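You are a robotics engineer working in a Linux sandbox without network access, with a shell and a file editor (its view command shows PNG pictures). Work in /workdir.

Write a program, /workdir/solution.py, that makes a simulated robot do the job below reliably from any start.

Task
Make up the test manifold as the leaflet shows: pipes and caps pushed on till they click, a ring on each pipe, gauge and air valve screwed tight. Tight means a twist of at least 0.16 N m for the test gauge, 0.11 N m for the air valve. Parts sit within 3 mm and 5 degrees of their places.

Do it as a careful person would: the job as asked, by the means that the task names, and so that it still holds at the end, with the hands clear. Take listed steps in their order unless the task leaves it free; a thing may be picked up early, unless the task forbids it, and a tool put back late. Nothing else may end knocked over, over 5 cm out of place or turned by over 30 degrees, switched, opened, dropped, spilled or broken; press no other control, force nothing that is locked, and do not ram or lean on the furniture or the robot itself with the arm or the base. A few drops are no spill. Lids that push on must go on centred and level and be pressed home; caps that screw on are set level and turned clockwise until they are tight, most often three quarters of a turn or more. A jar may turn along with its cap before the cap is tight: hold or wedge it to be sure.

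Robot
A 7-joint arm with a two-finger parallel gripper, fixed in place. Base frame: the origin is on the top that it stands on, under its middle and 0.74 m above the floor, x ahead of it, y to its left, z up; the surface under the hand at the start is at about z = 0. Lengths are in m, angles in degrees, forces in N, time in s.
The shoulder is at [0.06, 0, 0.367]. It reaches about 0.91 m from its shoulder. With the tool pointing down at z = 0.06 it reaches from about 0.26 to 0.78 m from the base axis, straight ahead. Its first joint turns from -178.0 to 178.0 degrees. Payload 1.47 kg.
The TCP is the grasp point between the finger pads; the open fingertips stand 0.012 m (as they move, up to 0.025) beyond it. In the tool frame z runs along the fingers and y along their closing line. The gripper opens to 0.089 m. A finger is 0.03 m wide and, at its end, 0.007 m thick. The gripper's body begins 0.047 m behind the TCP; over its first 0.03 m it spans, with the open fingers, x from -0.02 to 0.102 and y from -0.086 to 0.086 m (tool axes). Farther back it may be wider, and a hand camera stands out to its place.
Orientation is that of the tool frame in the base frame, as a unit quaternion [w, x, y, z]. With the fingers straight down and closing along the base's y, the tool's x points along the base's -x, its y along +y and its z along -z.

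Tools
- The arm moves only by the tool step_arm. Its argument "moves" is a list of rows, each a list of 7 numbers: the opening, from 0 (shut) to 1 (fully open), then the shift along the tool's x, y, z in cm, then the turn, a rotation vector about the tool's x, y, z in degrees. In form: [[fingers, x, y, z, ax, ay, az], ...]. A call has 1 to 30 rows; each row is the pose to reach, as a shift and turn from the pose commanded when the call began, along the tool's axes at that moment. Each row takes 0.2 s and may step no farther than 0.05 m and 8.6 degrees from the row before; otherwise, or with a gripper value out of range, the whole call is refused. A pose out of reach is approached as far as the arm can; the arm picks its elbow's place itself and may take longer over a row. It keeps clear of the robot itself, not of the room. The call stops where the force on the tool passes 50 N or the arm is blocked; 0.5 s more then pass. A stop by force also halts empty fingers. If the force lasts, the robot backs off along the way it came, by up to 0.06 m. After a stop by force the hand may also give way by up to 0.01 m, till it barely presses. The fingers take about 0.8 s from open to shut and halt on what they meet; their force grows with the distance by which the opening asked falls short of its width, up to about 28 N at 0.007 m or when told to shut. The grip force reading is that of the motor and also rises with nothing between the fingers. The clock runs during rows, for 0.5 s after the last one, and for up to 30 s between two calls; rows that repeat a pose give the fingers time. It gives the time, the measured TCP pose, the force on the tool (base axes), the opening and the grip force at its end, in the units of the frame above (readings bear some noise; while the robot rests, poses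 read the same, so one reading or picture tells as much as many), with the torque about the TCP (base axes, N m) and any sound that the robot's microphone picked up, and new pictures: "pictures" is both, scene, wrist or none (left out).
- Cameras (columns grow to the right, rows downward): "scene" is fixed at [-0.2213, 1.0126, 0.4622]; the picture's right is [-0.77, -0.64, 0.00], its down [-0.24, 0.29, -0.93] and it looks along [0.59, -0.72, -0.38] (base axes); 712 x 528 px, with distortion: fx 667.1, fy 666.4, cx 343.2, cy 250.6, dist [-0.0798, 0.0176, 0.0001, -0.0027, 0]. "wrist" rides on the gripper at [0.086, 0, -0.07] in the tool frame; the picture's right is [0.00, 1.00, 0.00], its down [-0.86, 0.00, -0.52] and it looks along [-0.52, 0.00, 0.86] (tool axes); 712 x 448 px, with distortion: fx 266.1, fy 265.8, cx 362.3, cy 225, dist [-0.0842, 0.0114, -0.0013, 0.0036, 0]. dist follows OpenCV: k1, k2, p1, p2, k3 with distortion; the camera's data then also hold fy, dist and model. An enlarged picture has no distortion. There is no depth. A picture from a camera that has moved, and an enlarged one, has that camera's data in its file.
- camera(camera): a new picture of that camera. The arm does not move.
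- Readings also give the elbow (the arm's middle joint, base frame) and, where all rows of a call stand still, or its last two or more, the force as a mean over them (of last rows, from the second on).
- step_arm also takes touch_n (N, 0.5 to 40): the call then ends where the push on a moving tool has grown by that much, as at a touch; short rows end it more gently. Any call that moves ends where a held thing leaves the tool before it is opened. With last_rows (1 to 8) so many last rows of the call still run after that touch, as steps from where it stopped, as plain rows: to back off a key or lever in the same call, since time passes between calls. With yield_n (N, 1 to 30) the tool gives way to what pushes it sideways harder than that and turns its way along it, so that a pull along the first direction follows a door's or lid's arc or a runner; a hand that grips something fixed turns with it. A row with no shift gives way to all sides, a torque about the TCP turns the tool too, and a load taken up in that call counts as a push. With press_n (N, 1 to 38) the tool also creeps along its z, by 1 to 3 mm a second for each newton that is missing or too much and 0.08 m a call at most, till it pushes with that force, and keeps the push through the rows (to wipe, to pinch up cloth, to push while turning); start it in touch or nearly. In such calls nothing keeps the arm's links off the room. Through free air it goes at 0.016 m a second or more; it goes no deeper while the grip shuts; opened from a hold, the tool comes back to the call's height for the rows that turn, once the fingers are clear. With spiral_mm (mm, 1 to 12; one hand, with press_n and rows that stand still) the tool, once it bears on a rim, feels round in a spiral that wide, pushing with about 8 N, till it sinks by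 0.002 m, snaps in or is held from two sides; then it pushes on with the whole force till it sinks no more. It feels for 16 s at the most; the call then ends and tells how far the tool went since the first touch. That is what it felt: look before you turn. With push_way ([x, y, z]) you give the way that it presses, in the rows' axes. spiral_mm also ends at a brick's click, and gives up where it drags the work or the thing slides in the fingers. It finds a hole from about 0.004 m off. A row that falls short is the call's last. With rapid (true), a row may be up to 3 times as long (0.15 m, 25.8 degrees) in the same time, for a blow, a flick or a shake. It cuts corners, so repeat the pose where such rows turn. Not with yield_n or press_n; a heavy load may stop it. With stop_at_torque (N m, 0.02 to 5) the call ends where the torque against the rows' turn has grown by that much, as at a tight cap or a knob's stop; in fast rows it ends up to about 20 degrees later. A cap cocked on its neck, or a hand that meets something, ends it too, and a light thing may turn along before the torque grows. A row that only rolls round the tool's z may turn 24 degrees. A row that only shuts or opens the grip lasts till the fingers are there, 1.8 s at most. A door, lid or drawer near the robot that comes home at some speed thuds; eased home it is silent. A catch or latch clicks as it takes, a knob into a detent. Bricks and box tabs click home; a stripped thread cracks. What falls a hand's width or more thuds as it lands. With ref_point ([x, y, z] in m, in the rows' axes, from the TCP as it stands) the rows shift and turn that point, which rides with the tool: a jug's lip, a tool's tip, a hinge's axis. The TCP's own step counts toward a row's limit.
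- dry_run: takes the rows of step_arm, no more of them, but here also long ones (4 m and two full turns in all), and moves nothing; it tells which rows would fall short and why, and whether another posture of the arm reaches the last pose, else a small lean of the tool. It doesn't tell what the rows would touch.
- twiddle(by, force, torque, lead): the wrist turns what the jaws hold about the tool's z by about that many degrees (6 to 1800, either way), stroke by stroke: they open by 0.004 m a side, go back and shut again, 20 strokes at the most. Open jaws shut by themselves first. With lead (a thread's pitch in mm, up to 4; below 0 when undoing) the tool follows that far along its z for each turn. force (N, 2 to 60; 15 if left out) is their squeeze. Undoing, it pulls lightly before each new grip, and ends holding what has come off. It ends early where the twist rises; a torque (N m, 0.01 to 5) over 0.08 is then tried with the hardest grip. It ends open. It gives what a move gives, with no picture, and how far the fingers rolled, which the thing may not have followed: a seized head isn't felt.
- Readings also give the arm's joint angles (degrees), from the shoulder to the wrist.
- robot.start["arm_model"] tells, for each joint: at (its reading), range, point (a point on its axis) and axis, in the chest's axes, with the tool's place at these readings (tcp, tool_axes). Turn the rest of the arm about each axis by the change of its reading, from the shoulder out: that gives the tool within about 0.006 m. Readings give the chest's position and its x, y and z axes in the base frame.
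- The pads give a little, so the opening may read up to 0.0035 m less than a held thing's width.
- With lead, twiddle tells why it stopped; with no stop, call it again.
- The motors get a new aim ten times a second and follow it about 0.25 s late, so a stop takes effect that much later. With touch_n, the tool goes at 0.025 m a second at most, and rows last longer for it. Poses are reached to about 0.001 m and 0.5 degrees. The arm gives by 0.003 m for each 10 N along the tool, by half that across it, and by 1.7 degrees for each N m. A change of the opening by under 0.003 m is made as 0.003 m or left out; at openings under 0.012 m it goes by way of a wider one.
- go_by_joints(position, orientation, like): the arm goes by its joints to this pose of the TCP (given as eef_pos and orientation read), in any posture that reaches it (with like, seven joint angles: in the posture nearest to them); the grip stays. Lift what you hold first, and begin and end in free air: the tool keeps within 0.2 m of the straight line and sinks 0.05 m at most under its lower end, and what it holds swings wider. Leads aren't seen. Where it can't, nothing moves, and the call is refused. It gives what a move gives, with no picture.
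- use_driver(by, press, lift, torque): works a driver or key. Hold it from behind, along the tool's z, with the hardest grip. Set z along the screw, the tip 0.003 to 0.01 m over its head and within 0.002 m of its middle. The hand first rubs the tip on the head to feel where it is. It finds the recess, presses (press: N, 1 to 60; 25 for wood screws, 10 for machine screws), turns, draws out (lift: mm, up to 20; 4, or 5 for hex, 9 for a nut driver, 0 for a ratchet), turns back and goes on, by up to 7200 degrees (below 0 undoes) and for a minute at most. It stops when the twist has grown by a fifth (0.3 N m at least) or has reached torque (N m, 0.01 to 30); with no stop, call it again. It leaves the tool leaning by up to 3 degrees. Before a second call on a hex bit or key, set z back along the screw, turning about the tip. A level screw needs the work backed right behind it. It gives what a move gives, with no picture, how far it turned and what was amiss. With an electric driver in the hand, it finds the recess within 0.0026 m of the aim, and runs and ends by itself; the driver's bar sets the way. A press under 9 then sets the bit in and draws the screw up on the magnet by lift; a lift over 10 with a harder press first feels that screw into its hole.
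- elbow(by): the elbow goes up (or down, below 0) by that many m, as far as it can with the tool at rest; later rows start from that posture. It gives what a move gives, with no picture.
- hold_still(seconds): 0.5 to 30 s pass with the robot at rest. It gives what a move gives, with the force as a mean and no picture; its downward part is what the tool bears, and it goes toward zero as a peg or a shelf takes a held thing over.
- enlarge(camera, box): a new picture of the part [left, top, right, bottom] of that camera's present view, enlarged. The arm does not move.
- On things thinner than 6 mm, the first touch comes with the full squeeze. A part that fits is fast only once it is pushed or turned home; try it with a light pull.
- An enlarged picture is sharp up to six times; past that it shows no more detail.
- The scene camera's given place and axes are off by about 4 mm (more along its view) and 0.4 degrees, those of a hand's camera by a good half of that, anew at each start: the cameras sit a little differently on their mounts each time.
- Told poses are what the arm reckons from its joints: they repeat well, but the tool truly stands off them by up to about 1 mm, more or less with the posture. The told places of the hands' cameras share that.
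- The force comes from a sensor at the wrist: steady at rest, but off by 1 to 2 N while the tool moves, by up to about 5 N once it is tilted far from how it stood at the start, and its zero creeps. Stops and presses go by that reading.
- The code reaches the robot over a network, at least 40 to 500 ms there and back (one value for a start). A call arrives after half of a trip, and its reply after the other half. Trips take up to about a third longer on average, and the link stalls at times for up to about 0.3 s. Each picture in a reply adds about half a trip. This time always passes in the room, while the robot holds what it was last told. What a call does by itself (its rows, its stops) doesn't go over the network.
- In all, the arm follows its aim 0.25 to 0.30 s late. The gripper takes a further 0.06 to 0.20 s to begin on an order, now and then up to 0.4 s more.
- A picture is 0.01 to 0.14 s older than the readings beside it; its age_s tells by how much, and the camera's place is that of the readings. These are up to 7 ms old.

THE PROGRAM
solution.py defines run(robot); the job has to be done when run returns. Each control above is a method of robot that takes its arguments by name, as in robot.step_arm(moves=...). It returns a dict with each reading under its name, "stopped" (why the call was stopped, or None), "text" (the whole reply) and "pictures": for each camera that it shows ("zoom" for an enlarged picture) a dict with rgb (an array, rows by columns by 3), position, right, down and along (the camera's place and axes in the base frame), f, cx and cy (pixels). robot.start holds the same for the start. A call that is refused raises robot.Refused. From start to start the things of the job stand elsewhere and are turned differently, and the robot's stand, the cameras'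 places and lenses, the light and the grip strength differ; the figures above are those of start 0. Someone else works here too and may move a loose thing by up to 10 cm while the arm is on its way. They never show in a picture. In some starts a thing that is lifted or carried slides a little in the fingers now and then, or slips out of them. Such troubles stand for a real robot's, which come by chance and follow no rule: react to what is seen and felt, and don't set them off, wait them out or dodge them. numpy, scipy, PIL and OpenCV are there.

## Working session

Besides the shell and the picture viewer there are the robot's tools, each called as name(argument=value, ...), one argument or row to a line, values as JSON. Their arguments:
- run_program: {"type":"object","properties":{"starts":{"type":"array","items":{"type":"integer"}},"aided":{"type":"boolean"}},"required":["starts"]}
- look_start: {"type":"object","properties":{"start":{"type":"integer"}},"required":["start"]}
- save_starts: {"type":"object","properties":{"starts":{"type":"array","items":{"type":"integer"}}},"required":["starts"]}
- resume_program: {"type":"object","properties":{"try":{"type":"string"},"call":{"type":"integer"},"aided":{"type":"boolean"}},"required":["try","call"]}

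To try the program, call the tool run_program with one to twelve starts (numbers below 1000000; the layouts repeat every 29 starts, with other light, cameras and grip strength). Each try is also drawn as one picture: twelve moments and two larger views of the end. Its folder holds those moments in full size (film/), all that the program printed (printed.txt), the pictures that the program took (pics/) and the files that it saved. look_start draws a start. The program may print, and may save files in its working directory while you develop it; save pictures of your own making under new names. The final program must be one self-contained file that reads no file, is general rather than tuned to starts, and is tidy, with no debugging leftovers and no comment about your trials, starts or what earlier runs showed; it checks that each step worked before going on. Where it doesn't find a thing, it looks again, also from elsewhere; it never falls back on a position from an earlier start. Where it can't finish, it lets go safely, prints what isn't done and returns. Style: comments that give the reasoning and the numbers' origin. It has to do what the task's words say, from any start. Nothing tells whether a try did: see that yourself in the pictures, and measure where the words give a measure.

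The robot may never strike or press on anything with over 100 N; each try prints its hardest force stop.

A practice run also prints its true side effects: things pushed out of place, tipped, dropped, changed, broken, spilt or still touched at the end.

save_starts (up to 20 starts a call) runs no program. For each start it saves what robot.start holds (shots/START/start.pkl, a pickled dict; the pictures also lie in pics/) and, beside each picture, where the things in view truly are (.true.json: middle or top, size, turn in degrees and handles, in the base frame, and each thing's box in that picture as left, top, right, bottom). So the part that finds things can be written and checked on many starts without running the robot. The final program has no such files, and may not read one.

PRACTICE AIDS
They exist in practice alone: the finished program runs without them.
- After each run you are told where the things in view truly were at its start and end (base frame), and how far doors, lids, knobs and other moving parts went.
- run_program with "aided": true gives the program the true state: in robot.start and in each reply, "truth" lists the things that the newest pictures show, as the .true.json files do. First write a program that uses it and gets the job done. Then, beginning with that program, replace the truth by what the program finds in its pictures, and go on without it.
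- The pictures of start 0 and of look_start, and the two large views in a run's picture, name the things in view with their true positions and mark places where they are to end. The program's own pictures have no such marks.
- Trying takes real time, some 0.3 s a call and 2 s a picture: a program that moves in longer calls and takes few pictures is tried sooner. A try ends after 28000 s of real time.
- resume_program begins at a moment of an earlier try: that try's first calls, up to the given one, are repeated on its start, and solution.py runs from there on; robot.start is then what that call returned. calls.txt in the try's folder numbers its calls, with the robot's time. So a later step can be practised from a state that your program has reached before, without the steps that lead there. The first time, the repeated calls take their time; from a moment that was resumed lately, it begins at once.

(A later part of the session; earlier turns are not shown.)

```bash
cd /workdir && cat src/00_head.py src/10_geom.py src/20_kin.py src/30_world.py src/35_shapes.py
```

```text
"""Make up the test manifold: gauge, air valve, red pipes, blue pipes, rings, caps.

That is the leaflet's order. The hand camera surveys the bench; each part is
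measured from close by, taken with a grip that is planned together with its
fitting, measured again in the fingers, fitted by feel, and then checked.

Lengths are in m, forces in N and angles in degrees, except joint vectors (rad).
A pose is a 4 x 4 matrix in the base frame. Sizes of the parts, the board and the
hand are measured off enlarged pictures, unless the data sheet is named.
"""
import contextlib
import heapq
import itertools
from collections import namedtuple
from functools import cached_property, lru_cache

import cv2
import numpy as np
from scipy.spatial.transform import Rotation
from scipy.stats import qmc

MM = 0.001
X, Y, Z = np.eye(3)


class Setback(Exception):
    """A step did not work; it may be tried again after a fresh look."""


class Slipped(Setback):
    """The part has left the fingers."""


# ---------------------------------------------------------------- geometry

def unit(v):
    v = np.asarray(v, float)
    return v / np.maximum(np.linalg.norm(v, axis=-1, keepdims=True), 1e-12)


def pose_of(axes=None, position=(0, 0, 0)):
    pose = np.eye(4)
    if axes is not None:
        pose[:3, :3] = axes
    pose[:3, 3] = position
    return pose


def shift(by):
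    return pose_of(position=by)


def turn(axis, degrees, about=(0, 0, 0)):
    """The motion that turns about a line through the point `about`."""
    axes = Rotation.from_rotvec(unit(axis) * np.radians(degrees)).as_matrix()
    return pose_of(axes, np.asarray(about) - axes @ about)


def motion(twist):
    """The motion given by a rotation vector (rad) and a shift."""
    return pose_of(Rotation.from_rotvec(twist[:3]).as_matrix(), twist[3:])


def axes_from(y, z):
    """Right-handed axes with this z, and y as near to the given one as can be."""
    z = unit(z)
    x = unit(np.cross(y, z))
    return np.stack([x, np.cross(z, x), z], axis=1)


def swing(a, b, about=(0, 0, 0)):
    """The least turn that brings direction a onto direction b."""
    axis = np.cross(a, b)
    if np.linalg.norm(axis) < 1e-9:
        axis = np.cross(a, X if abs(a[0]) < 0.9 else Y)
    return turn(axis, angle_between(a, b), about)


def inverse(pose):
    return np.linalg.inv(pose)


def apply(pose, points):
    """Points carried by a pose, or by each of a stack of poses."""
    offset = pose[:3, 3] if pose.ndim == 2 else pose[:, None, :3, 3]
    return np.asarray(points) @ np.swapaxes(pose[..., :3, :3], -1, -2) + offset


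def angle_between(a, b):
    return float(np.degrees(np.arccos(np.clip(unit(a) @ unit(b), -1, 1))))


def heading(v):
    return float(np.degrees(np.arctan2(v[1], v[0])))


def bearing(degrees):
    return np.array([np.cos(np.radians(degrees)), np.sin(np.radians(degrees)), 0])


def leaning(azimuth, pitch):
    """Tool axes with the fingers down, swung by `pitch` toward the azimuth, which is
    also the way that the hand camera faces. The closing line stays level."""
    pitch = np.radians(pitch)
    return axes_from(bearing(azimuth + 90), np.sin(pitch) * bearing(azimuth) - np.cos(pitch) * Z)


def wrap(degrees, period=360):
    return (degrees + period / 2) % period - period / 2


def flat_distance(a, b):
    return float(np.hypot(a[0] - b[0], a[1] - b[1]))


def circle(radius, z, count, phase=0):
    return np.array([radius * bearing(phase + 360 * k / count) + z * Z for k in range(count)])


def grid(xs, ys, zs):
    return np.array(list(itertools.product(xs, ys, zs)), float)


# ---------------------------------------------------------------- the robot's shape

FULL_OPENING = 0.0888
PAD_HALF_WIDTH = 15 * MM


def fingertip(opening):
    """How far the tips stand beyond the TCP: 12 mm when open (data sheet), then
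    farther as they swing on 55 mm links that are parallel at an 18 mm opening."""
    return np.sqrt(0.055 ** 2 - (opening / 2 - 9 * MM) ** 2) - 30 * MM


def box_skin(xs, ys, zs, spacing):
    """Points all over the faces of a box, given by its limits."""
    ticks = [np.linspace(a, b, int(np.ceil(abs(b - a) / spacing)) + 1) for a, b in (xs, ys, zs)]
    points = grid(*ticks)
    return points[((points == points.min(0)) | (points == points.max(0))).any(1)]


@lru_cache(maxsize=None)
def hand_balls(opening_mm):
    """The hand as balls (x, y, z, radius) in the tool frame. The pads are exact; the
    farther a piece is from them, the more it is padded."""
    inner, tip = opening_mm / 2, fingertip(opening_mm * MM) / MM
    openings = (0, 21, 53, 89)
    knuckle = (0, np.interp(opening_mm, openings, (51, 62, 74, 86)),
               np.interp(opening_mm, openings, (-41, -43, -52, -69)))
    joint = (0, inner + 32, tip - 62)
    link = np.linspace((0, inner + 15, tip - 43), joint, 4)
    pad = np.vstack([box_skin((-15, 15), (inner, inner + 7), (tip - 44, tip), 7.5),
                     grid((-8, 0, 8), [inner + 14], np.linspace(tip - 44, tip - 11, 5))])
    links = np.vstack([link - 12 * X, link, link + 12 * X, np.linspace(joint, knuckle, 4),
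                       np.linspace(knuckle, (0, 50, -90), 5)])
    body = []
    for z, back, front in zip(np.linspace(-50, -150, 8), np.linspace(-19, -35, 8),
                              np.linspace(27, 35, 8)):
        layer = box_skin((back, front), (-48, 48), (z, z), 12)
        rim = (np.abs(layer[:, 1]) > 47) | (layer[:, 0] < back + 1) | (layer[:, 0] > front - 1)
        body.append(layer[rim] if body else layer)
    fittings = np.vstack([box_skin((-55, -35), (-16, 16), (-120, -83), 20),
                          grid([0], (-11, 0, 11), [0]).repeat(4, 0)
                          + np.tile([(75, 0, -81), (96, 0, -68), (108, 0, -87), (86, 0, -101)], (3, 1)),
                          np.linspace((40, 0, -124), (78, 0, -96), 4)])
    mirror = (1, -1, 1)
    pieces = [(pad, 0), (pad * mirror, 0), (links, 4), (links * mirror, 4),
              (np.vstack(body), 5), (fittings, 6)]
    return np.vstack([np.c_[points, np.full(len(points), r)] for points, r in pieces]) * MM


class Kinematics:
    """The arm as robot.start["arm_model"] tells it. Postures come in stacks (n x 7)."""

    def __init__(self, start):
        model = start["arm_model"]
        chest = pose_of(np.array(start["chest axes"]).T, start["chest position"])
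        self.at = np.radians(model["at"])
        self.low, self.high = np.radians(model["range"]).T
        self.axes = unit(np.array(model["axis"]) @ chest[:3, :3].T)
        self.points = apply(chest, model["point"])
        self.tool = chest @ pose_of(np.array(model["tool_axes"]).T, model["tcp"])
        self.shoulder = self.points[0]
        self.cross = np.array([np.cross(np.eye(3), axis) for axis in self.axes])

        # Balls along the links: (the joint that they ride behind, centre, radius).
        _, shoulder, upper, elbow, wrist, _, flange = self.points
        forearm = wrist - self.axes[4] * ((wrist - elbow) @ self.axes[4])
        knuckle = flange - self.axes[6] * ((flange - wrist) @ self.axes[6])
        balls = [(2, p, 0.065) for p in np.linspace(shoulder, upper, 5)[1:]]
        balls += [(3, elbow, 0.08)]
        balls += [(3, p, 0.055) for p in np.linspace(forearm, wrist, 7)]
        balls += [(5, knuckle, 0.055), (5, (knuckle + flange) / 2, 0.048), (5, flange, 0.048)]
        self.ball_joint, self.ball_centre, self.ball_radius = map(np.array, zip(*balls))

    def motions(self, postures):
        """How each link has moved from the model's posture (n x 7 x 4 x 4)."""
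        angle = (postures - self.at)[..., None, None]
        each = np.zeros(postures.shape + (4, 4))
        axes = np.eye(3) + np.sin(angle) * self.cross + (1 - np.cos(angle)) * (self.cross @ self.cross)
        each[..., :3, :3] = axes
        each[..., :3, 3] = self.points - (axes @ self.points[..., None])[..., 0]
        each[..., 3, 3] = 1
        for joint in range(1, 7):
            each[:, joint] = each[:, joint - 1] @ each[:, joint]
        return each

    def tool_poses(self, postures):
        return self.motions(postures)[:, 6] @ self.tool

    def link_centres(self, postures):
        moved = self.motions(postures)[:, self.ball_joint]
        return (moved[..., :3, :3] @ self.ball_centre[..., None])[..., 0] + moved[..., :3, 3]

    def solve(self, poses, seeds, spare=6, rounds=40):
        """Damped least squares from the seeds, keeping `spare` degrees off the joint
        limits. Gives the postures and which of them reach their pose."""
        postures = np.array(seeds, float)
        low, high = self.low + np.radians(spare), self.high - np.radians(spare)
        busy = np.arange(len(postures))
        for _ in range(rounds):
            moved = self.motions(postures[busy])
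            tool = moved[:, 6] @ self.tool
            twist = Rotation.from_matrix(poses[busy, :3, :3] @ np.swapaxes(tool[:, :3, :3], 1, 2))
            # A radian counts as 0.3 m, about the hand's length.
            error = np.hstack([poses[busy, :3, 3] - tool[:, :3, 3], 0.3 * twist.as_rotvec()])
            off = np.linalg.norm(error, axis=1) > 0.3 * MM
            busy, moved, tool, error = busy[off], moved[off], tool[off], error[off]
            if not len(busy):
                break
            axes = (moved[..., :3, :3] @ self.axes[..., None])[..., 0]
            points = (moved[..., :3, :3] @ self.points[..., None])[..., 0] + moved[..., :3, 3]
            rates = np.concatenate([np.cross(axes, tool[:, None, :3, 3] - points), 0.3 * axes], 2)
            normal = np.swapaxes(rates, 1, 2) @ rates + 3e-4 * np.eye(6)
            step = (rates @ np.linalg.solve(normal, error[..., None]))[..., 0]
            step /= np.maximum(1, np.abs(step).max(1, keepdims=True) / 0.4)
            postures[busy] = np.clip(postures[busy] + step, low, high)
        reached = np.ones(len(postures), bool)
        reached[busy] = False
        return postures, reached

    def seeds(self, pose):
        """Postures to solve a pose from: the elbow up or to a side, the wrist any way round."""
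        azimuth = heading(apply(pose, -0.25 * Z) - self.shoulder)
        seeds = np.radians([(azimuth - side, 0, side, 125, roll, bend, 0) for side in (0, -50, 50)
                            for roll, bend in ((0, 55), (-80, 55), (80, 55), (-140, -45), (140, -45))])
        x_axis = np.swapaxes(self.tool_poses(seeds)[:, :3, :3], 1, 2) @ pose[:3, 0]
        seeds[:, 6] = np.arctan2(x_axis[:, 1], x_axis[:, 0])
        other_way = seeds[np.abs(seeds[:, 6]) > 2.2] * (1, 1, 1, 1, 1, 1, -1)
        return np.clip(np.vstack([seeds, other_way]), self.low, self.high)


# ---------------------------------------------------------------- keeping clear

# A box or, with a radius, a cylinder about the z of its pose.
Solid = namedtuple("Solid", "pose half radius")


def block(xs, ys, zs):
    limits = np.array([xs, ys, zs]) * MM
    return Solid(shift(limits.mean(1)), np.ptp(limits, axis=1) / 2, 0.0)


def post(x, y, diameter, zs):
    r = diameter / 2
    return block((x - r, x + r), (y - r, y + r), zs)._replace(radius=r * MM)


def placed(pose, solids):
    return [solid._replace(pose=pose @ solid.pose) for solid in solids]


def distance_to(solids, points, horizon=0.15):
    """Each point's distance from the nearest solid, up to the horizon; negative inside."""
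    flat = points.reshape(-1, 3).astype(np.float32)
    nearest = np.full(len(flat), horizon, np.float32)
    low, high = flat.min(0) - horizon, flat.max(0) + horizon
    for pose, half, radius in solids:
        extent = np.abs(pose[:3, :3]) @ half
        if (pose[:3, 3] + extent < low).any() or (pose[:3, 3] - extent > high).any():
            continue
        local = pose[:3, :3].T.astype(np.float32) @ (flat - pose[:3, 3].astype(np.float32)).T
        dx, dy, dz = np.abs(local) - (half - (radius, radius, 0)).astype(np.float32)[:, None]
        side = np.hypot(np.maximum(dx, 0), np.maximum(dy, 0)) + np.minimum(np.maximum(dx, dy), 0) - radius
        away = np.hypot(np.maximum(side, 0), np.maximum(dz, 0)) + np.minimum(np.maximum(side, dz), 0)
        nearest = np.minimum(nearest, away)
    return nearest.reshape(points.shape[:-1])


def crossings(solids, starts, end, grow=-0.3 * MM):
    """Which solids (rows) lie across the straight lines from the starts to the end. Unless
    told otherwise they are shrunk a little, so that a point on a surface is not hidden by it."""
    if not solids:
        return np.zeros((0, len(starts)), bool)
    poses, halves, radii = map(np.array, zip(*solids))
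    to_solid = poses[:, :3, 3] - end
    off_line = (to_solid ** 2).sum(1)[:, None] - (to_solid @ unit(starts - end).T) ** 2
    crossed = off_line < ((halves + grow) ** 2).sum(1)[:, None]
    solid, line = np.nonzero(crossed)
    start, way = (np.einsum("ni,nij->nj", v, poses[solid, :3, :3])
                  for v in (starts[line] - poses[solid, :3, 3], end - starts[line]))
    limits = (np.multiply.outer((-1, 1), np.maximum(halves[solid] + grow, 0)) - start) / (way + 1e-12)
    enter, leave = np.maximum(limits.min(0).max(1), 0), np.minimum(limits.max(0).min(1), 1)
    nearest = np.clip(-(start * way)[:, :2].sum(1) / ((way ** 2)[:, :2].sum(1) + 1e-12), enter, leave)
    off_axis = np.linalg.norm((start + nearest[:, None] * way)[:, :2], axis=1)
    crossed[solid, line] = (enter < leave) & ((off_axis < radii[solid] + grow) | (radii[solid] == 0))
    return crossed


def hand_solids(opening):
    """The pads, their links and the gripper's body, as they block the hand camera's view."""
    inner, tip = opening / MM / 2, fingertip(opening) / MM + 1
    finger = [block((-17, 17), (inner - 0.5, inner + 15), (tip - 46, tip)),
              block((-17, 17), (inner + 5, inner + 55), (tip - 90, tip - 36))]
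    return finger + placed(turn(Z, 180), finger) + [block((-22, 31), (-52, 52), (-100, -46))]


def hand_clearance(solids, poses, opening):
    """For each tool pose, the hand's gap to the solids and its height over the bench."""
    balls = hand_balls(round(opening / MM))
    centres = apply(poses, balls[:, :3])
    return ((distance_to(solids, centres, 0.05) - balls[:, 3]).min(-1),
            (centres[..., 2] - balls[:, 3]).min(-1))


# The robot's own stand: foot, plate, pole, and the arm's column up to the shoulder.
STAND = [post(0, 0, 210, (0, 60)), block((-145, 135), (-122, 222), (58, 101)),
         post(-100, 180, 90, (100, 1200)), post(60, 0, 130, (100, 280)),
         post(60, 0, 200, (280, 430))]


# ---------------------------------------------------------------- what the things look like

BLACK, BRASS, COPPER, RED, BLUE, WHITE, PLAIN = range(7)      # PLAIN: no telling colour
Piece = namedtuple("Piece", "colour corners solid")
Thing = namedtuple("Thing", "shape pose")


def at(x=0, y=0, z=0, axis=Z):
    return shift(np.array([x, y, z]) * MM) @ swing(Z, axis)


def lathe(colour, profile, pose=at(), sides=24):
    """A turned piece. The profile lists (diameter, height) in mm, from the foot round to the top."""
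    corners = np.array([circle(d / 2, z, sides) for d, z in profile]) * MM
    diameters, heights = np.array(profile).T
    solid = post(0, 0, diameters.max(), (heights.min(), heights.max()))
    return Piece(colour, apply(pose, corners), placed(pose, [solid])[0])


def rod(colour, diameter, low, high, pose=at(), sides=24):
    return lathe(colour, [(0, low), (diameter, low), (diameter, high), (0, high)], pose, sides)


def slab(colour, xs, ys, zs, pose=at()):
    solid, = placed(pose, [block(xs, ys, zs)])
    cube = np.array([circle(r * np.sqrt(2), z, 4, 45) for r, z in ((0, -1), (1, -1), (1, 1), (0, 1))])
    return Piece(colour, apply(solid.pose, cube * solid.half), solid)


class Shape:
    """Pieces, as samples along their edges and spots on their faces.

    `colour` is what gives the thing away, `fold` the least turn about z after which it
    looks the same (0: any), and `rests` lists how it may lie: (tilt about x, on what height).
    """

    def __init__(self, name, colour, pieces, spacing=2, fold=0, rests=((0, 0),)):
        self.name, self.colour, self.pieces = name, colour, pieces
        self.spacing, self.fold, self.rests = spacing * MM, fold, rests
        self.solids = [piece.solid for piece in pieces]
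        self.corners = np.vstack([piece.corners.reshape(-1, 3) for piece in pieces])
        self.middle = (self.corners.min(0) + self.corners.max(0)) / 2
        self.radius = np.linalg.norm(self.corners - self.middle, axis=1).max()
        self.width = max(2 * piece.solid.half[:2].min() for piece in pieces if piece.colour == colour)
        edges, facets = [], []
        for index, (colour, corners, _) in enumerate(pieces):
            beside = np.roll(corners, -1, 1)
            areas = np.cross(beside[1:] - corners[:-1], corners[1:] - beside[:-1])
            normals = np.pad(unit(areas), ((1, 1), (0, 0), (0, 0)))
            label = np.full(corners.shape, (index, colour, 0))
            edges += [np.stack(columns, 2).reshape(-1, 5, 3) for columns in (
                (corners, beside, normals[:-1], normals[1:], label),
                (corners[:-1], corners[1:], normals[1:-1], np.roll(normals[1:-1], 1, 1), label[1:]))]
            facets.append(np.stack((corners[:-1], beside[:-1], corners[1:], beside[1:], areas,
                                    label[1:]), 2).reshape(-1, 6, 3))

        edges = np.vstack(edges)
        lengths = np.linalg.norm(edges[:, 1] - edges[:, 0], axis=1)
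        counts = np.ceil(lengths / self.spacing - 1e-6).astype(int)
        along = np.concatenate([(np.arange(n) + 0.5) / n for n in counts])[:, None]
        start, end, left, right, label = np.swapaxes(edges.repeat(counts, 0), 0, 1)
        self.edge_points, self.edge_ways = start + along * (end - start), unit(end - start)
        self.edge_sides, self.edge_labels = np.array([left, right]), label[:, :2].astype(int)
        self.edge_sharp = (left * right).sum(1) < np.cos(np.radians(28))

        facets = np.vstack(facets)
        areas = np.cumsum(np.linalg.norm(facets[:, 4], axis=1))
        u, v, w = qmc.Halton(3, scramble=False).random(int(areas[-1] / (2 * self.spacing) ** 2)).T
        a, b, c, d, area, label = np.swapaxes(facets[np.searchsorted(areas, u * areas[-1])], 0, 1)
        v, w = v[:, None], w[:, None]
        self.spots = (1 - w) * (a + v * (b - a)) + w * (c + v * (d - c))
        self.spot_normals, self.spot_labels = unit(area), label[:, :2].astype(int)


def centre_of(thing):
    return apply(thing.pose, thing.shape.middle)


def solids_of(things):
    return [solid for shape, pose in things for solid in placed(pose, shape.solids)]


# Every part has its origin at the end that goes on first, and z along its axis.
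PLANK = 18      # the thickness of the board and of both blocks
THREAD = lathe(BRASS, [(0, 0), (11.2, 0), (12.3, 1), (12.3, 12)])
GAUGE = Shape("test gauge", BLACK, [
    THREAD, slab(BRASS, (-6.9, 6.9), (-6.9, 6.9), (12, 28)),
    lathe(BLACK, [(0, -12), (49.6, -12), (51.8, -11), (51.8, 12), (46, 12)], at(z=52, axis=-Y), 36),
    lathe(PLAIN, [(46, 12), (0, 12)], at(z=52, axis=-Y), 36)], 2, 360, [(90, 0), (-90, 0), (0, 0)])
VALVE = Shape("air valve", BRASS, [
    THREAD, rod(BRASS, 20.7, 12, 25.8, sides=6), lathe(BRASS, [(7, 25.8), (7, 38)]),
    lathe(BLACK, [(0, 38), (9.6, 38), (9.6, 48), (8, 49), (0, 49)])], 1.5, 60, [(90, 0), (0, 0)])
RED_PIPE, BLUE_PIPE = (
    Shape(name, colour, [lathe(colour, [(12, 0), (15.9, 0), (15.9, 85), (12, 85)])],
          rests=[(0, PLANK), (0, 0), (90, 0)]) for name, colour in (("red pipe", RED), ("blue pipe", BLUE)))
RING = Shape("ring", BLACK, [lathe(BLACK, [(17.4, 0), (20.4, 0), (20.4, 8.4), (17.4, 8.4), (17.4, 0)])], 1.2)
CAP = Shape("cap", BRASS, [lathe(BRASS, [(21, 3.3), (24.5, 3.3), (24.5, 23), (20.4, 27), (0, 27)]),
                           lathe(PLAIN, [(0, 0), (21, 0), (21, 3.3)])], 1.5, 0, [(0, 0), (90, 0), (180, 0)])

# The board's frame has x along the headers, away from the link pipe, and y toward HOT.
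GAUGE_PORT, VALVE_PORT = (-65, 40), (-110, -40)
BARBS = [((25, 40), RED), ((115, 40), RED), ((-20, -40), BLUE), ((70, -40), BLUE)]
PORT_TOP, SHOULDER, BARB_TOP = 70, 82, 99.6


def port(x, y):
    return [lathe(BRASS, [(22, 42), (22, PORT_TOP - 1), (20, PORT_TOP), (13.5, PORT_TOP)], at(x, y))]


def barb(x, y):
    return [rod(BRASS, 21.8, SHOULDER - 2, SHOULDER, at(x, y)),
            lathe(BRASS, [(11.3, SHOULDER), (11.3, 95), (9.5, BARB_TOP), (7.3, BARB_TOP)], at(x, y))]


def manifold():
    pieces = [slab(PLAIN, (-170, 170), (-80, 80), (0, 18)),
              lathe(PLAIN, [(11, -45), (11, 45)], at(-153, 0, 38, Y)),
              *port(*GAUGE_PORT), *port(*VALVE_PORT)]
    for y, clips in ((40, (-88, 140)), (-40, (-65, 120))):
        header = at(0, y, 38, X)
        pieces += [lathe(COPPER, [(28, -126), (28, 146), (20, 152), (0, 154)], header),
                   rod(BRASS, 34, -141, -126, header @ turn(Z, 30), 6)]
        for x in clips:
            pieces += [lathe(BLACK, [(31, x - 5), (31, x + 5)], header),
                       slab(BLACK, (x - 5, x + 5), (y - 24, y + 24), (18, 25))]
    for (x, y), colour in BARBS:
        pieces += [*barb(x, y), rod(BRASS, 20, 54, 76, at(x, y), 6),
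                   slab(colour, (x - 4, x + 4), (y - 20, y - 15), (52, 78))]
    return pieces


MANIFOLD = Shape("manifold", COPPER, manifold(), 4, 360)
PORT, BARB = Shape("port", BRASS, port(0, 0)), Shape("barb", BRASS, barb(0, 0))

# Things that only have to be left alone. The leaflet is an A3 sheet on a stand.
LEAFLET = Shape("leaflet", WHITE, [slab(WHITE, (-210, 210), (0, 4), (0, 299), at(y=-96) @ turn(X, -28)),
                                   slab(WHITE, (-210, 210), (-96, 96), (0, 4))], 10, 360)
GAUGE_BLOCK = Shape("gauge block", BLACK, [slab(PLAIN, (-70, 70), (-35, 35), (0, PLANK))] + [
    lathe(BLACK, [(13, PLANK), (0, PLANK)], at(x)) for x in (-40, 40)], 2, 180)
PEGS = [((-25, 30), RED_PIPE), ((25, -30), RED_PIPE), ((25, 30), BLUE_PIPE), ((-25, -30), BLUE_PIPE)]
PEG_BLOCK = Shape("peg block", PLAIN, [slab(PLAIN, (-50, 50), (-55, 55), (0, PLANK))] + [
    rod(PLAIN, 11, PLANK, 34, at(*place)) for place, _ in PEGS], 4, 180)
# On their pegs the pipes hide each other, so they are first looked for as one thing.
PIPE_SET = Shape("pipes", RED, [rod(pipe.colour, 15.9, PLANK, PLANK + 85, at(*place))
                                for place, pipe in PEGS], 3, 180, [(0, PLANK)])
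TAPE, SPOOL = (Shape(name, BLUE, [lathe(BLUE, [(outer, 0), (outer, height), (inner, height)])], 4)
               for name, outer, inner, height in (("tape roll", 116, 76, 48), ("spool", 54, 24, 16)))
```

```bash
cd /workdir && cat src/40_arm.py src/50_eye.py
```

```text
# ---------------------------------------------------------------- moving

class Arm:
    """Straight moves and collision-checked joint moves.

    Rows count from the commanded pose, which the arm meets only to 0.5 mm or so.
    That pose is kept here as `aim`, so that such errors do not add up.
    """

    def __init__(self, robot, obstacles):
        self.robot = robot
        self.obstacles = obstacles          # a function that gives the present solids
        self.kin = Kinematics(robot.start)
        self.load = None                    # balls round a held part, in the tool frame
        self.sounds = []
        self.note(robot.start)
        self.aim = self.pose
        self.opening = min(self.width, FULL_OPENING)

    def note(self, reply):
        w, x, y, z = reply["orientation"]
        self.pose = pose_of(Rotation.from_quat([x, y, z, w]).as_matrix(), reply["eef_pos"])
        self.posture = np.radians(reply["joint angles"])
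        self.width = reply["grip_width"]
        self.force = np.array(reply.get("mean force", reply["contact_force"]), float)
        self.torque = np.array(reply["wrist_torque"], float)
        self.stopped = reply["stopped"]
        if reply.get("heard"):
            self.sounds.append(str(reply["heard"]))

    def check_load(self):
        """No part is thinner than 7 mm, so jaws nearer than 5 mm are empty."""
        if self.load is not None and (self.width < 5 * MM or "left the tool" in (self.stopped or "")):
            self.load = None
            raise Slipped("the part slipped out of the fingers")

    def follow(self, poses, **options):
        """Run through the poses, a row each. Tells whether it got to the end."""
        for first in range(0, len(poses), 30):
            batch = poses[first:first + 30]
            steps = inverse(self.aim) @ np.array(batch)
            turns = Rotation.from_matrix(steps[:, :3, :3]).as_rotvec(degrees=True)
            rows = np.c_[np.full(len(batch), self.opening / FULL_OPENING), steps[:, :3, 3] * 100, turns]
            try:
                self.note(self.robot.step_arm(moves=rows.tolist(), **options))
            except self.robot.Refused as refusal:
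                raise Setback(f"a move was refused: {refusal}") from None
            self.aim = self.pose if self.stopped or "press_n" in options else batch[-1]
            self.check_load()
            if self.stopped:
                return False
        return True

    def line(self, goal, speed=0.1, settle=1, **options):
        """Go straight to the goal at `speed` m/s (a row takes 0.2 s), then rest for some rows."""
        way = goal[:3, 3] - self.aim[:3, 3]
        twist = Rotation.from_matrix(goal[:3, :3] @ self.aim[:3, :3].T).as_rotvec()
        count = int(max(np.linalg.norm(way) / (0.2 * speed), np.linalg.norm(twist) / np.radians(6))) + 1
        poses = [pose_of(Rotation.from_rotvec(twist * part).as_matrix() @ self.aim[:3, :3],
                         self.aim[:3, 3] + way * part) for part in np.arange(1, count + 1) / count]
        return self.follow(poses + [goal] * settle, **options)

    def nudge(self, by, **options):
        return self.line(shift(by) @ self.aim, **options)

    def rest(self, rows=3):
        self.follow([self.aim] * rows)

    def jaws(self, opening):
        if opening > 0:
            self.load = None
        self.opening = min(opening, FULL_OPENING)
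        self.rest(2)

    # -- planning

    def clearance(self, postures, solids=None):
        """For each posture, the least gap of the links, the hand and its load to anything."""
        solids = self.obstacles() if solids is None else solids
        poses = self.kin.tool_poses(postures)
        gaps = [self.link_clearance(postures, solids),
                *hand_clearance(solids, poses, max(self.opening, self.width))]
        if self.load is not None:
            centres = apply(poses, self.load[:, :3])
            gaps.append((np.minimum(distance_to(solids, centres), centres[..., 2]) - self.load[:, 3]).min(1))
        return np.min(gaps, axis=0)

    def link_clearance(self, postures, solids):
        """The links' gap to the solids, the bench and the hand camera. The upper arm
        (the first four balls) starts inside the column and is too high to meet anything."""
        centres, radius = self.kin.link_centres(postures), self.kin.ball_radius
        room = (np.minimum(distance_to(solids, centres), centres[..., 2]) - radius)[:, 4:].min(1)
        camera = apply(self.kin.tool_poses(postures), [(0.09, 0, -0.085)])
        own = (np.linalg.norm(centres - camera, axis=2) - radius)[:, :-3].min(1) - 0.025
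        return np.minimum(room, own)

    def posture_for(self, poses, prefer=None):
        """The best posture at the first pose from which straight moves reach the
        others, with its cost; None if there is none."""
        seeds = np.vstack([self.posture, self.kin.seeds(poses[0])])
        solids = self.obstacles()
        first, cost = None, np.zeros(len(seeds))
        for pose in poses:
            postures, good = self.kin.solve(np.broadcast_to(pose, (len(seeds), 4, 4)), seeds)
            good &= self.link_clearance(postures, solids) > 5 * MM
            first = postures if first is None else first
            spare = np.minimum(postures - self.kin.low, self.kin.high - postures).min(1)
            cost += 4 * np.maximum(0, 0.35 - spare) / len(poses)
            first, seeds, cost = first[good], postures[good], cost[good]
            if not len(seeds):
                return None
        # Best with the elbow up, the wrist not rolled over, and little way to go.
        cost += 0.3 * np.abs(first[:, 2]) + 0.25 * np.abs(first[:, 4]) + 1.5 * (np.abs(first[:, 4]) > 2)
        cost += 0.25 * np.abs(first - self.posture).max(1)
        if prefer is not None:
            cost += prefer(first)
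        return first[np.argmin(cost)], float(cost.min())

    def raised(self, posture, height):
        """The posture after a lift by this much, or as near to that as the arm gets."""
        pose = self.kin.tool_poses(posture[None])[0]
        outward = (pose[:3, 3] - self.kin.shoulder) * (1, 1, 0)
        # The arm rises best 0.35 to 0.6 m from its column, so a high lift heads there.
        aside = unit(outward) * np.clip(np.linalg.norm(outward), 0.35, 0.6) - outward
        way = height * Z + aside * ramp(height, 0.04, 0.2)
        for part in (0.25, 0.5, 0.75, 1):
            found, reached = self.kin.solve((shift(way * part) @ pose)[None], posture[None])
            if not reached[0]:
                break
            posture = found[0]
        return posture

    def stopovers(self, ends):
        """Postures worth passing through: above the two ends, then scattered between those."""
        above = [[self.raised(end, height) for end in ends] for height in (0.06, 0.12, 0.2, 0.3)]
        yield from itertools.chain(*above)
        scatter = np.random.default_rng(0)
        for spread in np.linspace(0.1, 0.8, 400):
            a, b = above[scatter.integers(len(above))]
            yield np.clip(a + scatter.random(7) * (b - a) + scatter.normal(0, spread, 7),
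                          self.kin.low + 0.1, self.kin.high - 0.1)

    def route(self, goal):
        """Postures that lead to the goal by clear, straight runs of the joints. A tree of
        such runs grows from each end, until one stopover belongs to both."""
        solids, ends = self.obstacles(), np.array([self.posture, goal])
        end_gaps, end_places = self.clearance(ends, solids), self.kin.tool_poses(ends)[:, :3, 3]

        def clear(a, b):
            """20 mm on the way, half of that near the ends, or less where an end is tighter."""
            postures = np.linspace(a, b, int(np.abs(b - a).max() / np.radians(2)) + 2)
            away = np.linalg.norm(self.kin.tool_poses(postures)[:, None, :3, 3] - end_places, axis=2)
            wanted = (np.minimum(end_gaps - 3 * MM, 10 * MM) + 0.15 * np.maximum(0, away - 0.06)).min(1)
            return (self.clearance(postures, solids) >= np.minimum(wanted, 20 * MM)).all()

        if clear(*ends):
            return [goal]
        trees = [[[end]] for end in ends]
        for stop in filter(lambda posture: clear(posture, posture), self.stopovers(ends)):
            joined = []
            for tree in trees:
                nearest = sorted(tree[1:], key=lambda path: np.linalg.norm(path[-1] - stop))[:3]
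                path = next((path for path in tree[:1] + sorted(nearest, key=len) if clear(path[-1], stop)), None)
                if path:
                    tree.append(path + [stop])
                    joined.append(path)
            if len(joined) == 2:
                return joined[0][1:] + [stop] + joined[1][::-1]
        raise Setback("there is no clear way for the arm")

    def run_joints(self, goal, splits=3):
        """One straight run of the joints. The robot takes a way of its own where the tool
        would sag or stray, so such a run, like a refused one, is made in halves."""
        start = self.posture
        if np.abs(goal - start).max() < 0.005:
            return
        poses = self.kin.tool_poses(np.linspace(start, goal, 12))
        places = poses[:, :3, 3]
        sag = min(places[0, 2], places[-1, 2]) - places[:, 2].min()
        stray = np.linalg.norm(places - np.linspace(places[0], places[-1], 12), axis=1).max()
        if (sag < 0.03 and stray < 0.12) or not splits:
            x, y, z, w = Rotation.from_matrix(poses[-1, :3, :3]).as_quat().tolist()
            try:
                self.note(self.robot.go_by_joints(position=places[-1].tolist(), orientation=[w, x, y, z],
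                                                  like=np.degrees(goal).tolist()))
            except self.robot.Refused as refusal:
                if not splits:
                    raise Setback(f"a joint move was refused: {refusal}") from None
            else:
                self.aim = self.pose if self.stopped else poses[-1]
                self.check_load()
                if self.stopped:
                    raise Setback(f"a joint move ended early: {self.stopped}")
                return
        self.run_joints((start + goal) / 2, splits - 1)
        self.run_joints(goal, splits - 1)

    def travel(self, pose, posture=None):
        """Go to a pose in free air, round whatever is in the way."""
        if posture is None:
            found = self.posture_for([pose])
            if found is None:
                raise Setback("a pose is out of reach")
            posture = found[0]
        for stop in self.route(posture):
            self.run_joints(stop)
        self.line(pose)


# ---------------------------------------------------------------- the hand camera

def camera_pose(data):
    return pose_of(axes_from(data["down"], data["along"]), data["position"])


def ramp(value, zero, one):
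    return np.clip((value - zero) / (one - zero), 0, 1)


def sample(image, pixels):
    """An image's values at these pixels (n x m x 2)."""
    return cv2.remap(image, pixels.astype(np.float32), None, cv2.INTER_LINEAR,
                     borderMode=cv2.BORDER_REPLICATE)


# What shows of a thing in one picture, in the thing's own frame: points on its edges and
# their directions, which of them outline it, and spots on it and beside it, with colours.
Sketch = namedtuple("Sketch", "edges ways outline spots colours beside not_colours")


class Picture:
    """An enlarged picture, which has no distortion."""

    def __init__(self, eye, data, fingers):
        self.eye, self.fingers = eye, fingers
        self.rgb = np.asarray(data["rgb"])
        self.size = np.array(self.rgb.shape[1::-1])
        self.told = camera_pose(data)
        self.f, self.centre = data["f"], np.array([data["cx"], data["cy"]])

    @property
    def pose(self):
        return self.told @ self.eye.error

    @cached_property
    def tones(self):
        """Logarithms of the colours, in which an edge is as strong in shade as in light."""
        return np.log(cv2.GaussianBlur(self.rgb.astype(np.float32), (0, 0), 0.7) + 10)

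    @cached_property
    def colours(self):
        """How well each pixel fits each colour (0 to 1). Colours are judged against the
        bench's wood, which cancels the light; each ramp lies in the gap between two of them."""
        r, g, b = np.moveaxis(self.tones - self.eye.wood, 2, 0)
        redder, yellower = r - g, g - b
        brass = ramp(np.minimum(yellower, yellower - 2 * redder + 0.08), 0.12, 0.26)
        red = ramp(redder - np.maximum(yellower, 0), 0.42, 0.6)
        blue = ramp(redder + yellower, -0.55, -0.72)
        dark = ramp(r, -0.45, -0.72)
        copper = ramp(redder - yellower / 2, 0.08, 0.18) * ramp(yellower, 0, 0.08) * (1 - red)
        grey = ramp(redder + yellower, -0.15, -0.25) * ramp(redder - yellower, -0.02, 0.04)
        white = grey * (1 - blue) * (1 - dark)
        black = dark * (1 - brass) * (1 - red) * (1 - blue)
        return np.dstack([black, brass, copper, red, blue, white]).astype(np.float16)

    def colour_at(self, points, colours):
        u, v = np.moveaxis(np.clip(self.project(points) + 0.5, 0, self.size - 1).astype(int), -1, 0)
        return self.colours[v, u, colours].astype(np.float32)

    def project(self, points):
        local = (points - self.pose[:3, 3]) @ self.pose[:3, :3]
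        return self.f * local[..., :2] / np.maximum(local[..., 2:], MM) + self.centre

    def on_level(self, pixels, z):
        """Where the pixels' rays meet a level plane."""
        rays = np.c_[(pixels - self.centre) / self.f, np.ones(len(pixels))] @ self.pose[:3, :3].T
        return self.pose[:3, 3] + rays * (z - self.pose[2, 3]) / np.minimum(rays[:, 2:], -0.01)

    def shows(self, points, solids):
        inside = (np.abs(self.project(points) - self.size / 2) < self.size / 2 - 3).all(1)
        return inside & ~crossings(solids + self.fingers, points, self.pose[:3, 3]).any(0)

    def patches(self, shape, solids):
        """The pixels amid patches of a shape's colour and width that the solids don't
        account for, the clearest first."""
        distance = np.linalg.norm(self.on_level(self.size[None] / 2, 0.01) - self.pose[:3, 3])
        step = max(1, int(shape.width * self.f / distance / 8))       # so a patch is 8 cells wide
        columns, rows = self.size // step
        cells = self.colours[:rows * step, :columns * step, shape.colour].astype(np.float32)
        cells = cells.reshape(rows, step, columns, step).mean((1, 3))
        v, u = np.nonzero(cells > 0.05)
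        below = self.on_level((np.c_[u, v] + 0.5) * step, 0)
        cells[v, u] *= ~crossings(solids + self.fingers, below, self.pose[:3, 3], 2.5 * MM).any(0)
        peaks = cv2.GaussianBlur(cells, (0, 0), 3) - cv2.GaussianBlur(cells, (0, 0), 8)
        v, u = np.nonzero((peaks == cv2.dilate(peaks, np.ones((7, 7)))) & (peaks > 0.1))
        return (np.c_[u, v][np.argsort(-peaks[v, u])] + 0.5) * step

    def sketch(self, thing, solids):
        shape, pose = thing
        camera = apply(inverse(pose), self.pose[:3, 3])

        def past_other_pieces(points, pieces):
            hidden = crossings(shape.solids, points, camera)
            hidden[pieces, np.arange(len(points))] = False
            return ~hidden.any(0)

        def in_sight(chosen, points, pieces):
            chosen = np.flatnonzero(chosen)
            return chosen[past_other_pieces(points[chosen], pieces[chosen])
                          & self.shows(apply(pose, points[chosen]), solids)]

        sight = unit(camera - shape.edge_points)
        facing = ((shape.edge_sides * sight).sum(2) > 0).sum(0)
        edges = in_sight((facing == 1) | (facing == 2) & shape.edge_sharp,
                         shape.edge_points, shape.edge_labels[:, 0])
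        outward = unit(np.cross(shape.edge_ways[edges], sight[edges]))
        outward *= np.sign((outward * shape.edge_sides[:, edges].sum(0)).sum(1))[:, None]
        beside = shape.edge_points[edges] + 1.5 * shape.spacing * outward
        outline = past_other_pieces(2 * beside - camera, shape.edge_labels[edges, 0]) & (facing[edges] == 1)
        telling = outline & (shape.edge_labels[edges, 1] != PLAIN)
        # Faces seen at a glance are a pixel or two wide, so they count only if there are no others.
        square = (shape.spot_normals * unit(camera - shape.spots)).sum(1)
        spots = in_sight(square > np.clip(np.percentile(square, 80) / 2, 0, 0.3), shape.spots, shape.spot_labels[:, 0])
        return Sketch(shape.edge_points[edges], shape.edge_ways[edges], outline, shape.spots[spots],
                      shape.spot_labels[spots, 1], beside[telling], shape.edge_labels[edges[telling], 1])


class Eye:
    """The hand camera."""

    SIGHT = 13      # the middle of the view beside the fingers is this far off the tool's z

    def __init__(self, robot, arm):
        self.robot, self.arm = robot, arm
        data = robot.start["pictures"]["wrist"]
        self.mount = inverse(arm.pose) @ camera_pose(data)
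        self.error = np.eye(4)          # from the told mount to the true one
        self.size = np.array(data["rgb"].shape[1::-1])
        # The hand starts over the bench, so most of its first picture above the fingers is wood.
        ahead = np.float32(data["rgb"][:self.size[1] * 3 // 5, self.size[0] // 5:-self.size[0] // 5])
        self.wood = np.log(np.median(ahead, axis=(0, 1)) + 10)
        self.lens = np.array([[data["f"], 0, data["cx"]], [0, data["fy"], data["cy"]], [0, 0, 1]])
        self.distortion = np.array(data["dist"], float)

    def stance(self, point, azimuth, slant, distance):
        """The tool pose that sees the point, facing the azimuth at `slant` from straight down."""
        axes = leaning(azimuth, slant - self.SIGHT)
        return pose_of(axes, point - leaning(azimuth, slant)[:, 2] * distance - axes @ self.mount[:3, 3])

    def shoot(self, points):
        """An enlarged picture that takes in these points, as far as the camera sees them."""
        local = apply(inverse(self.arm.pose @ self.mount), points)
        local[:, :2] = np.clip(local[:, :2] / np.maximum(local[:, 2:], MM), -1.5, 1.5)
        local[:, 2] = 1
        pixels = cv2.projectPoints(local, np.zeros(3), np.zeros(3), self.lens, self.distortion)[0][:, 0]
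        low, high = np.clip(pixels.min(0), 0, self.size), np.clip(pixels.max(0), 0, self.size)
        # Enlarging keeps the picture's shape, and adds no detail past six times.
        half = self.size * np.clip(((high - low) / self.size).max(), 1 / 6, 1) / 2
        middle = np.clip((low + high) / 2, half, self.size - half)
        box = np.r_[middle - half, middle + half].round().astype(int).tolist()
        data = self.robot.enlarge(camera="wrist", box=box)["pictures"]["zoom"]
        return Picture(self, data, placed(self.arm.pose, hand_solids(self.arm.width)))
```

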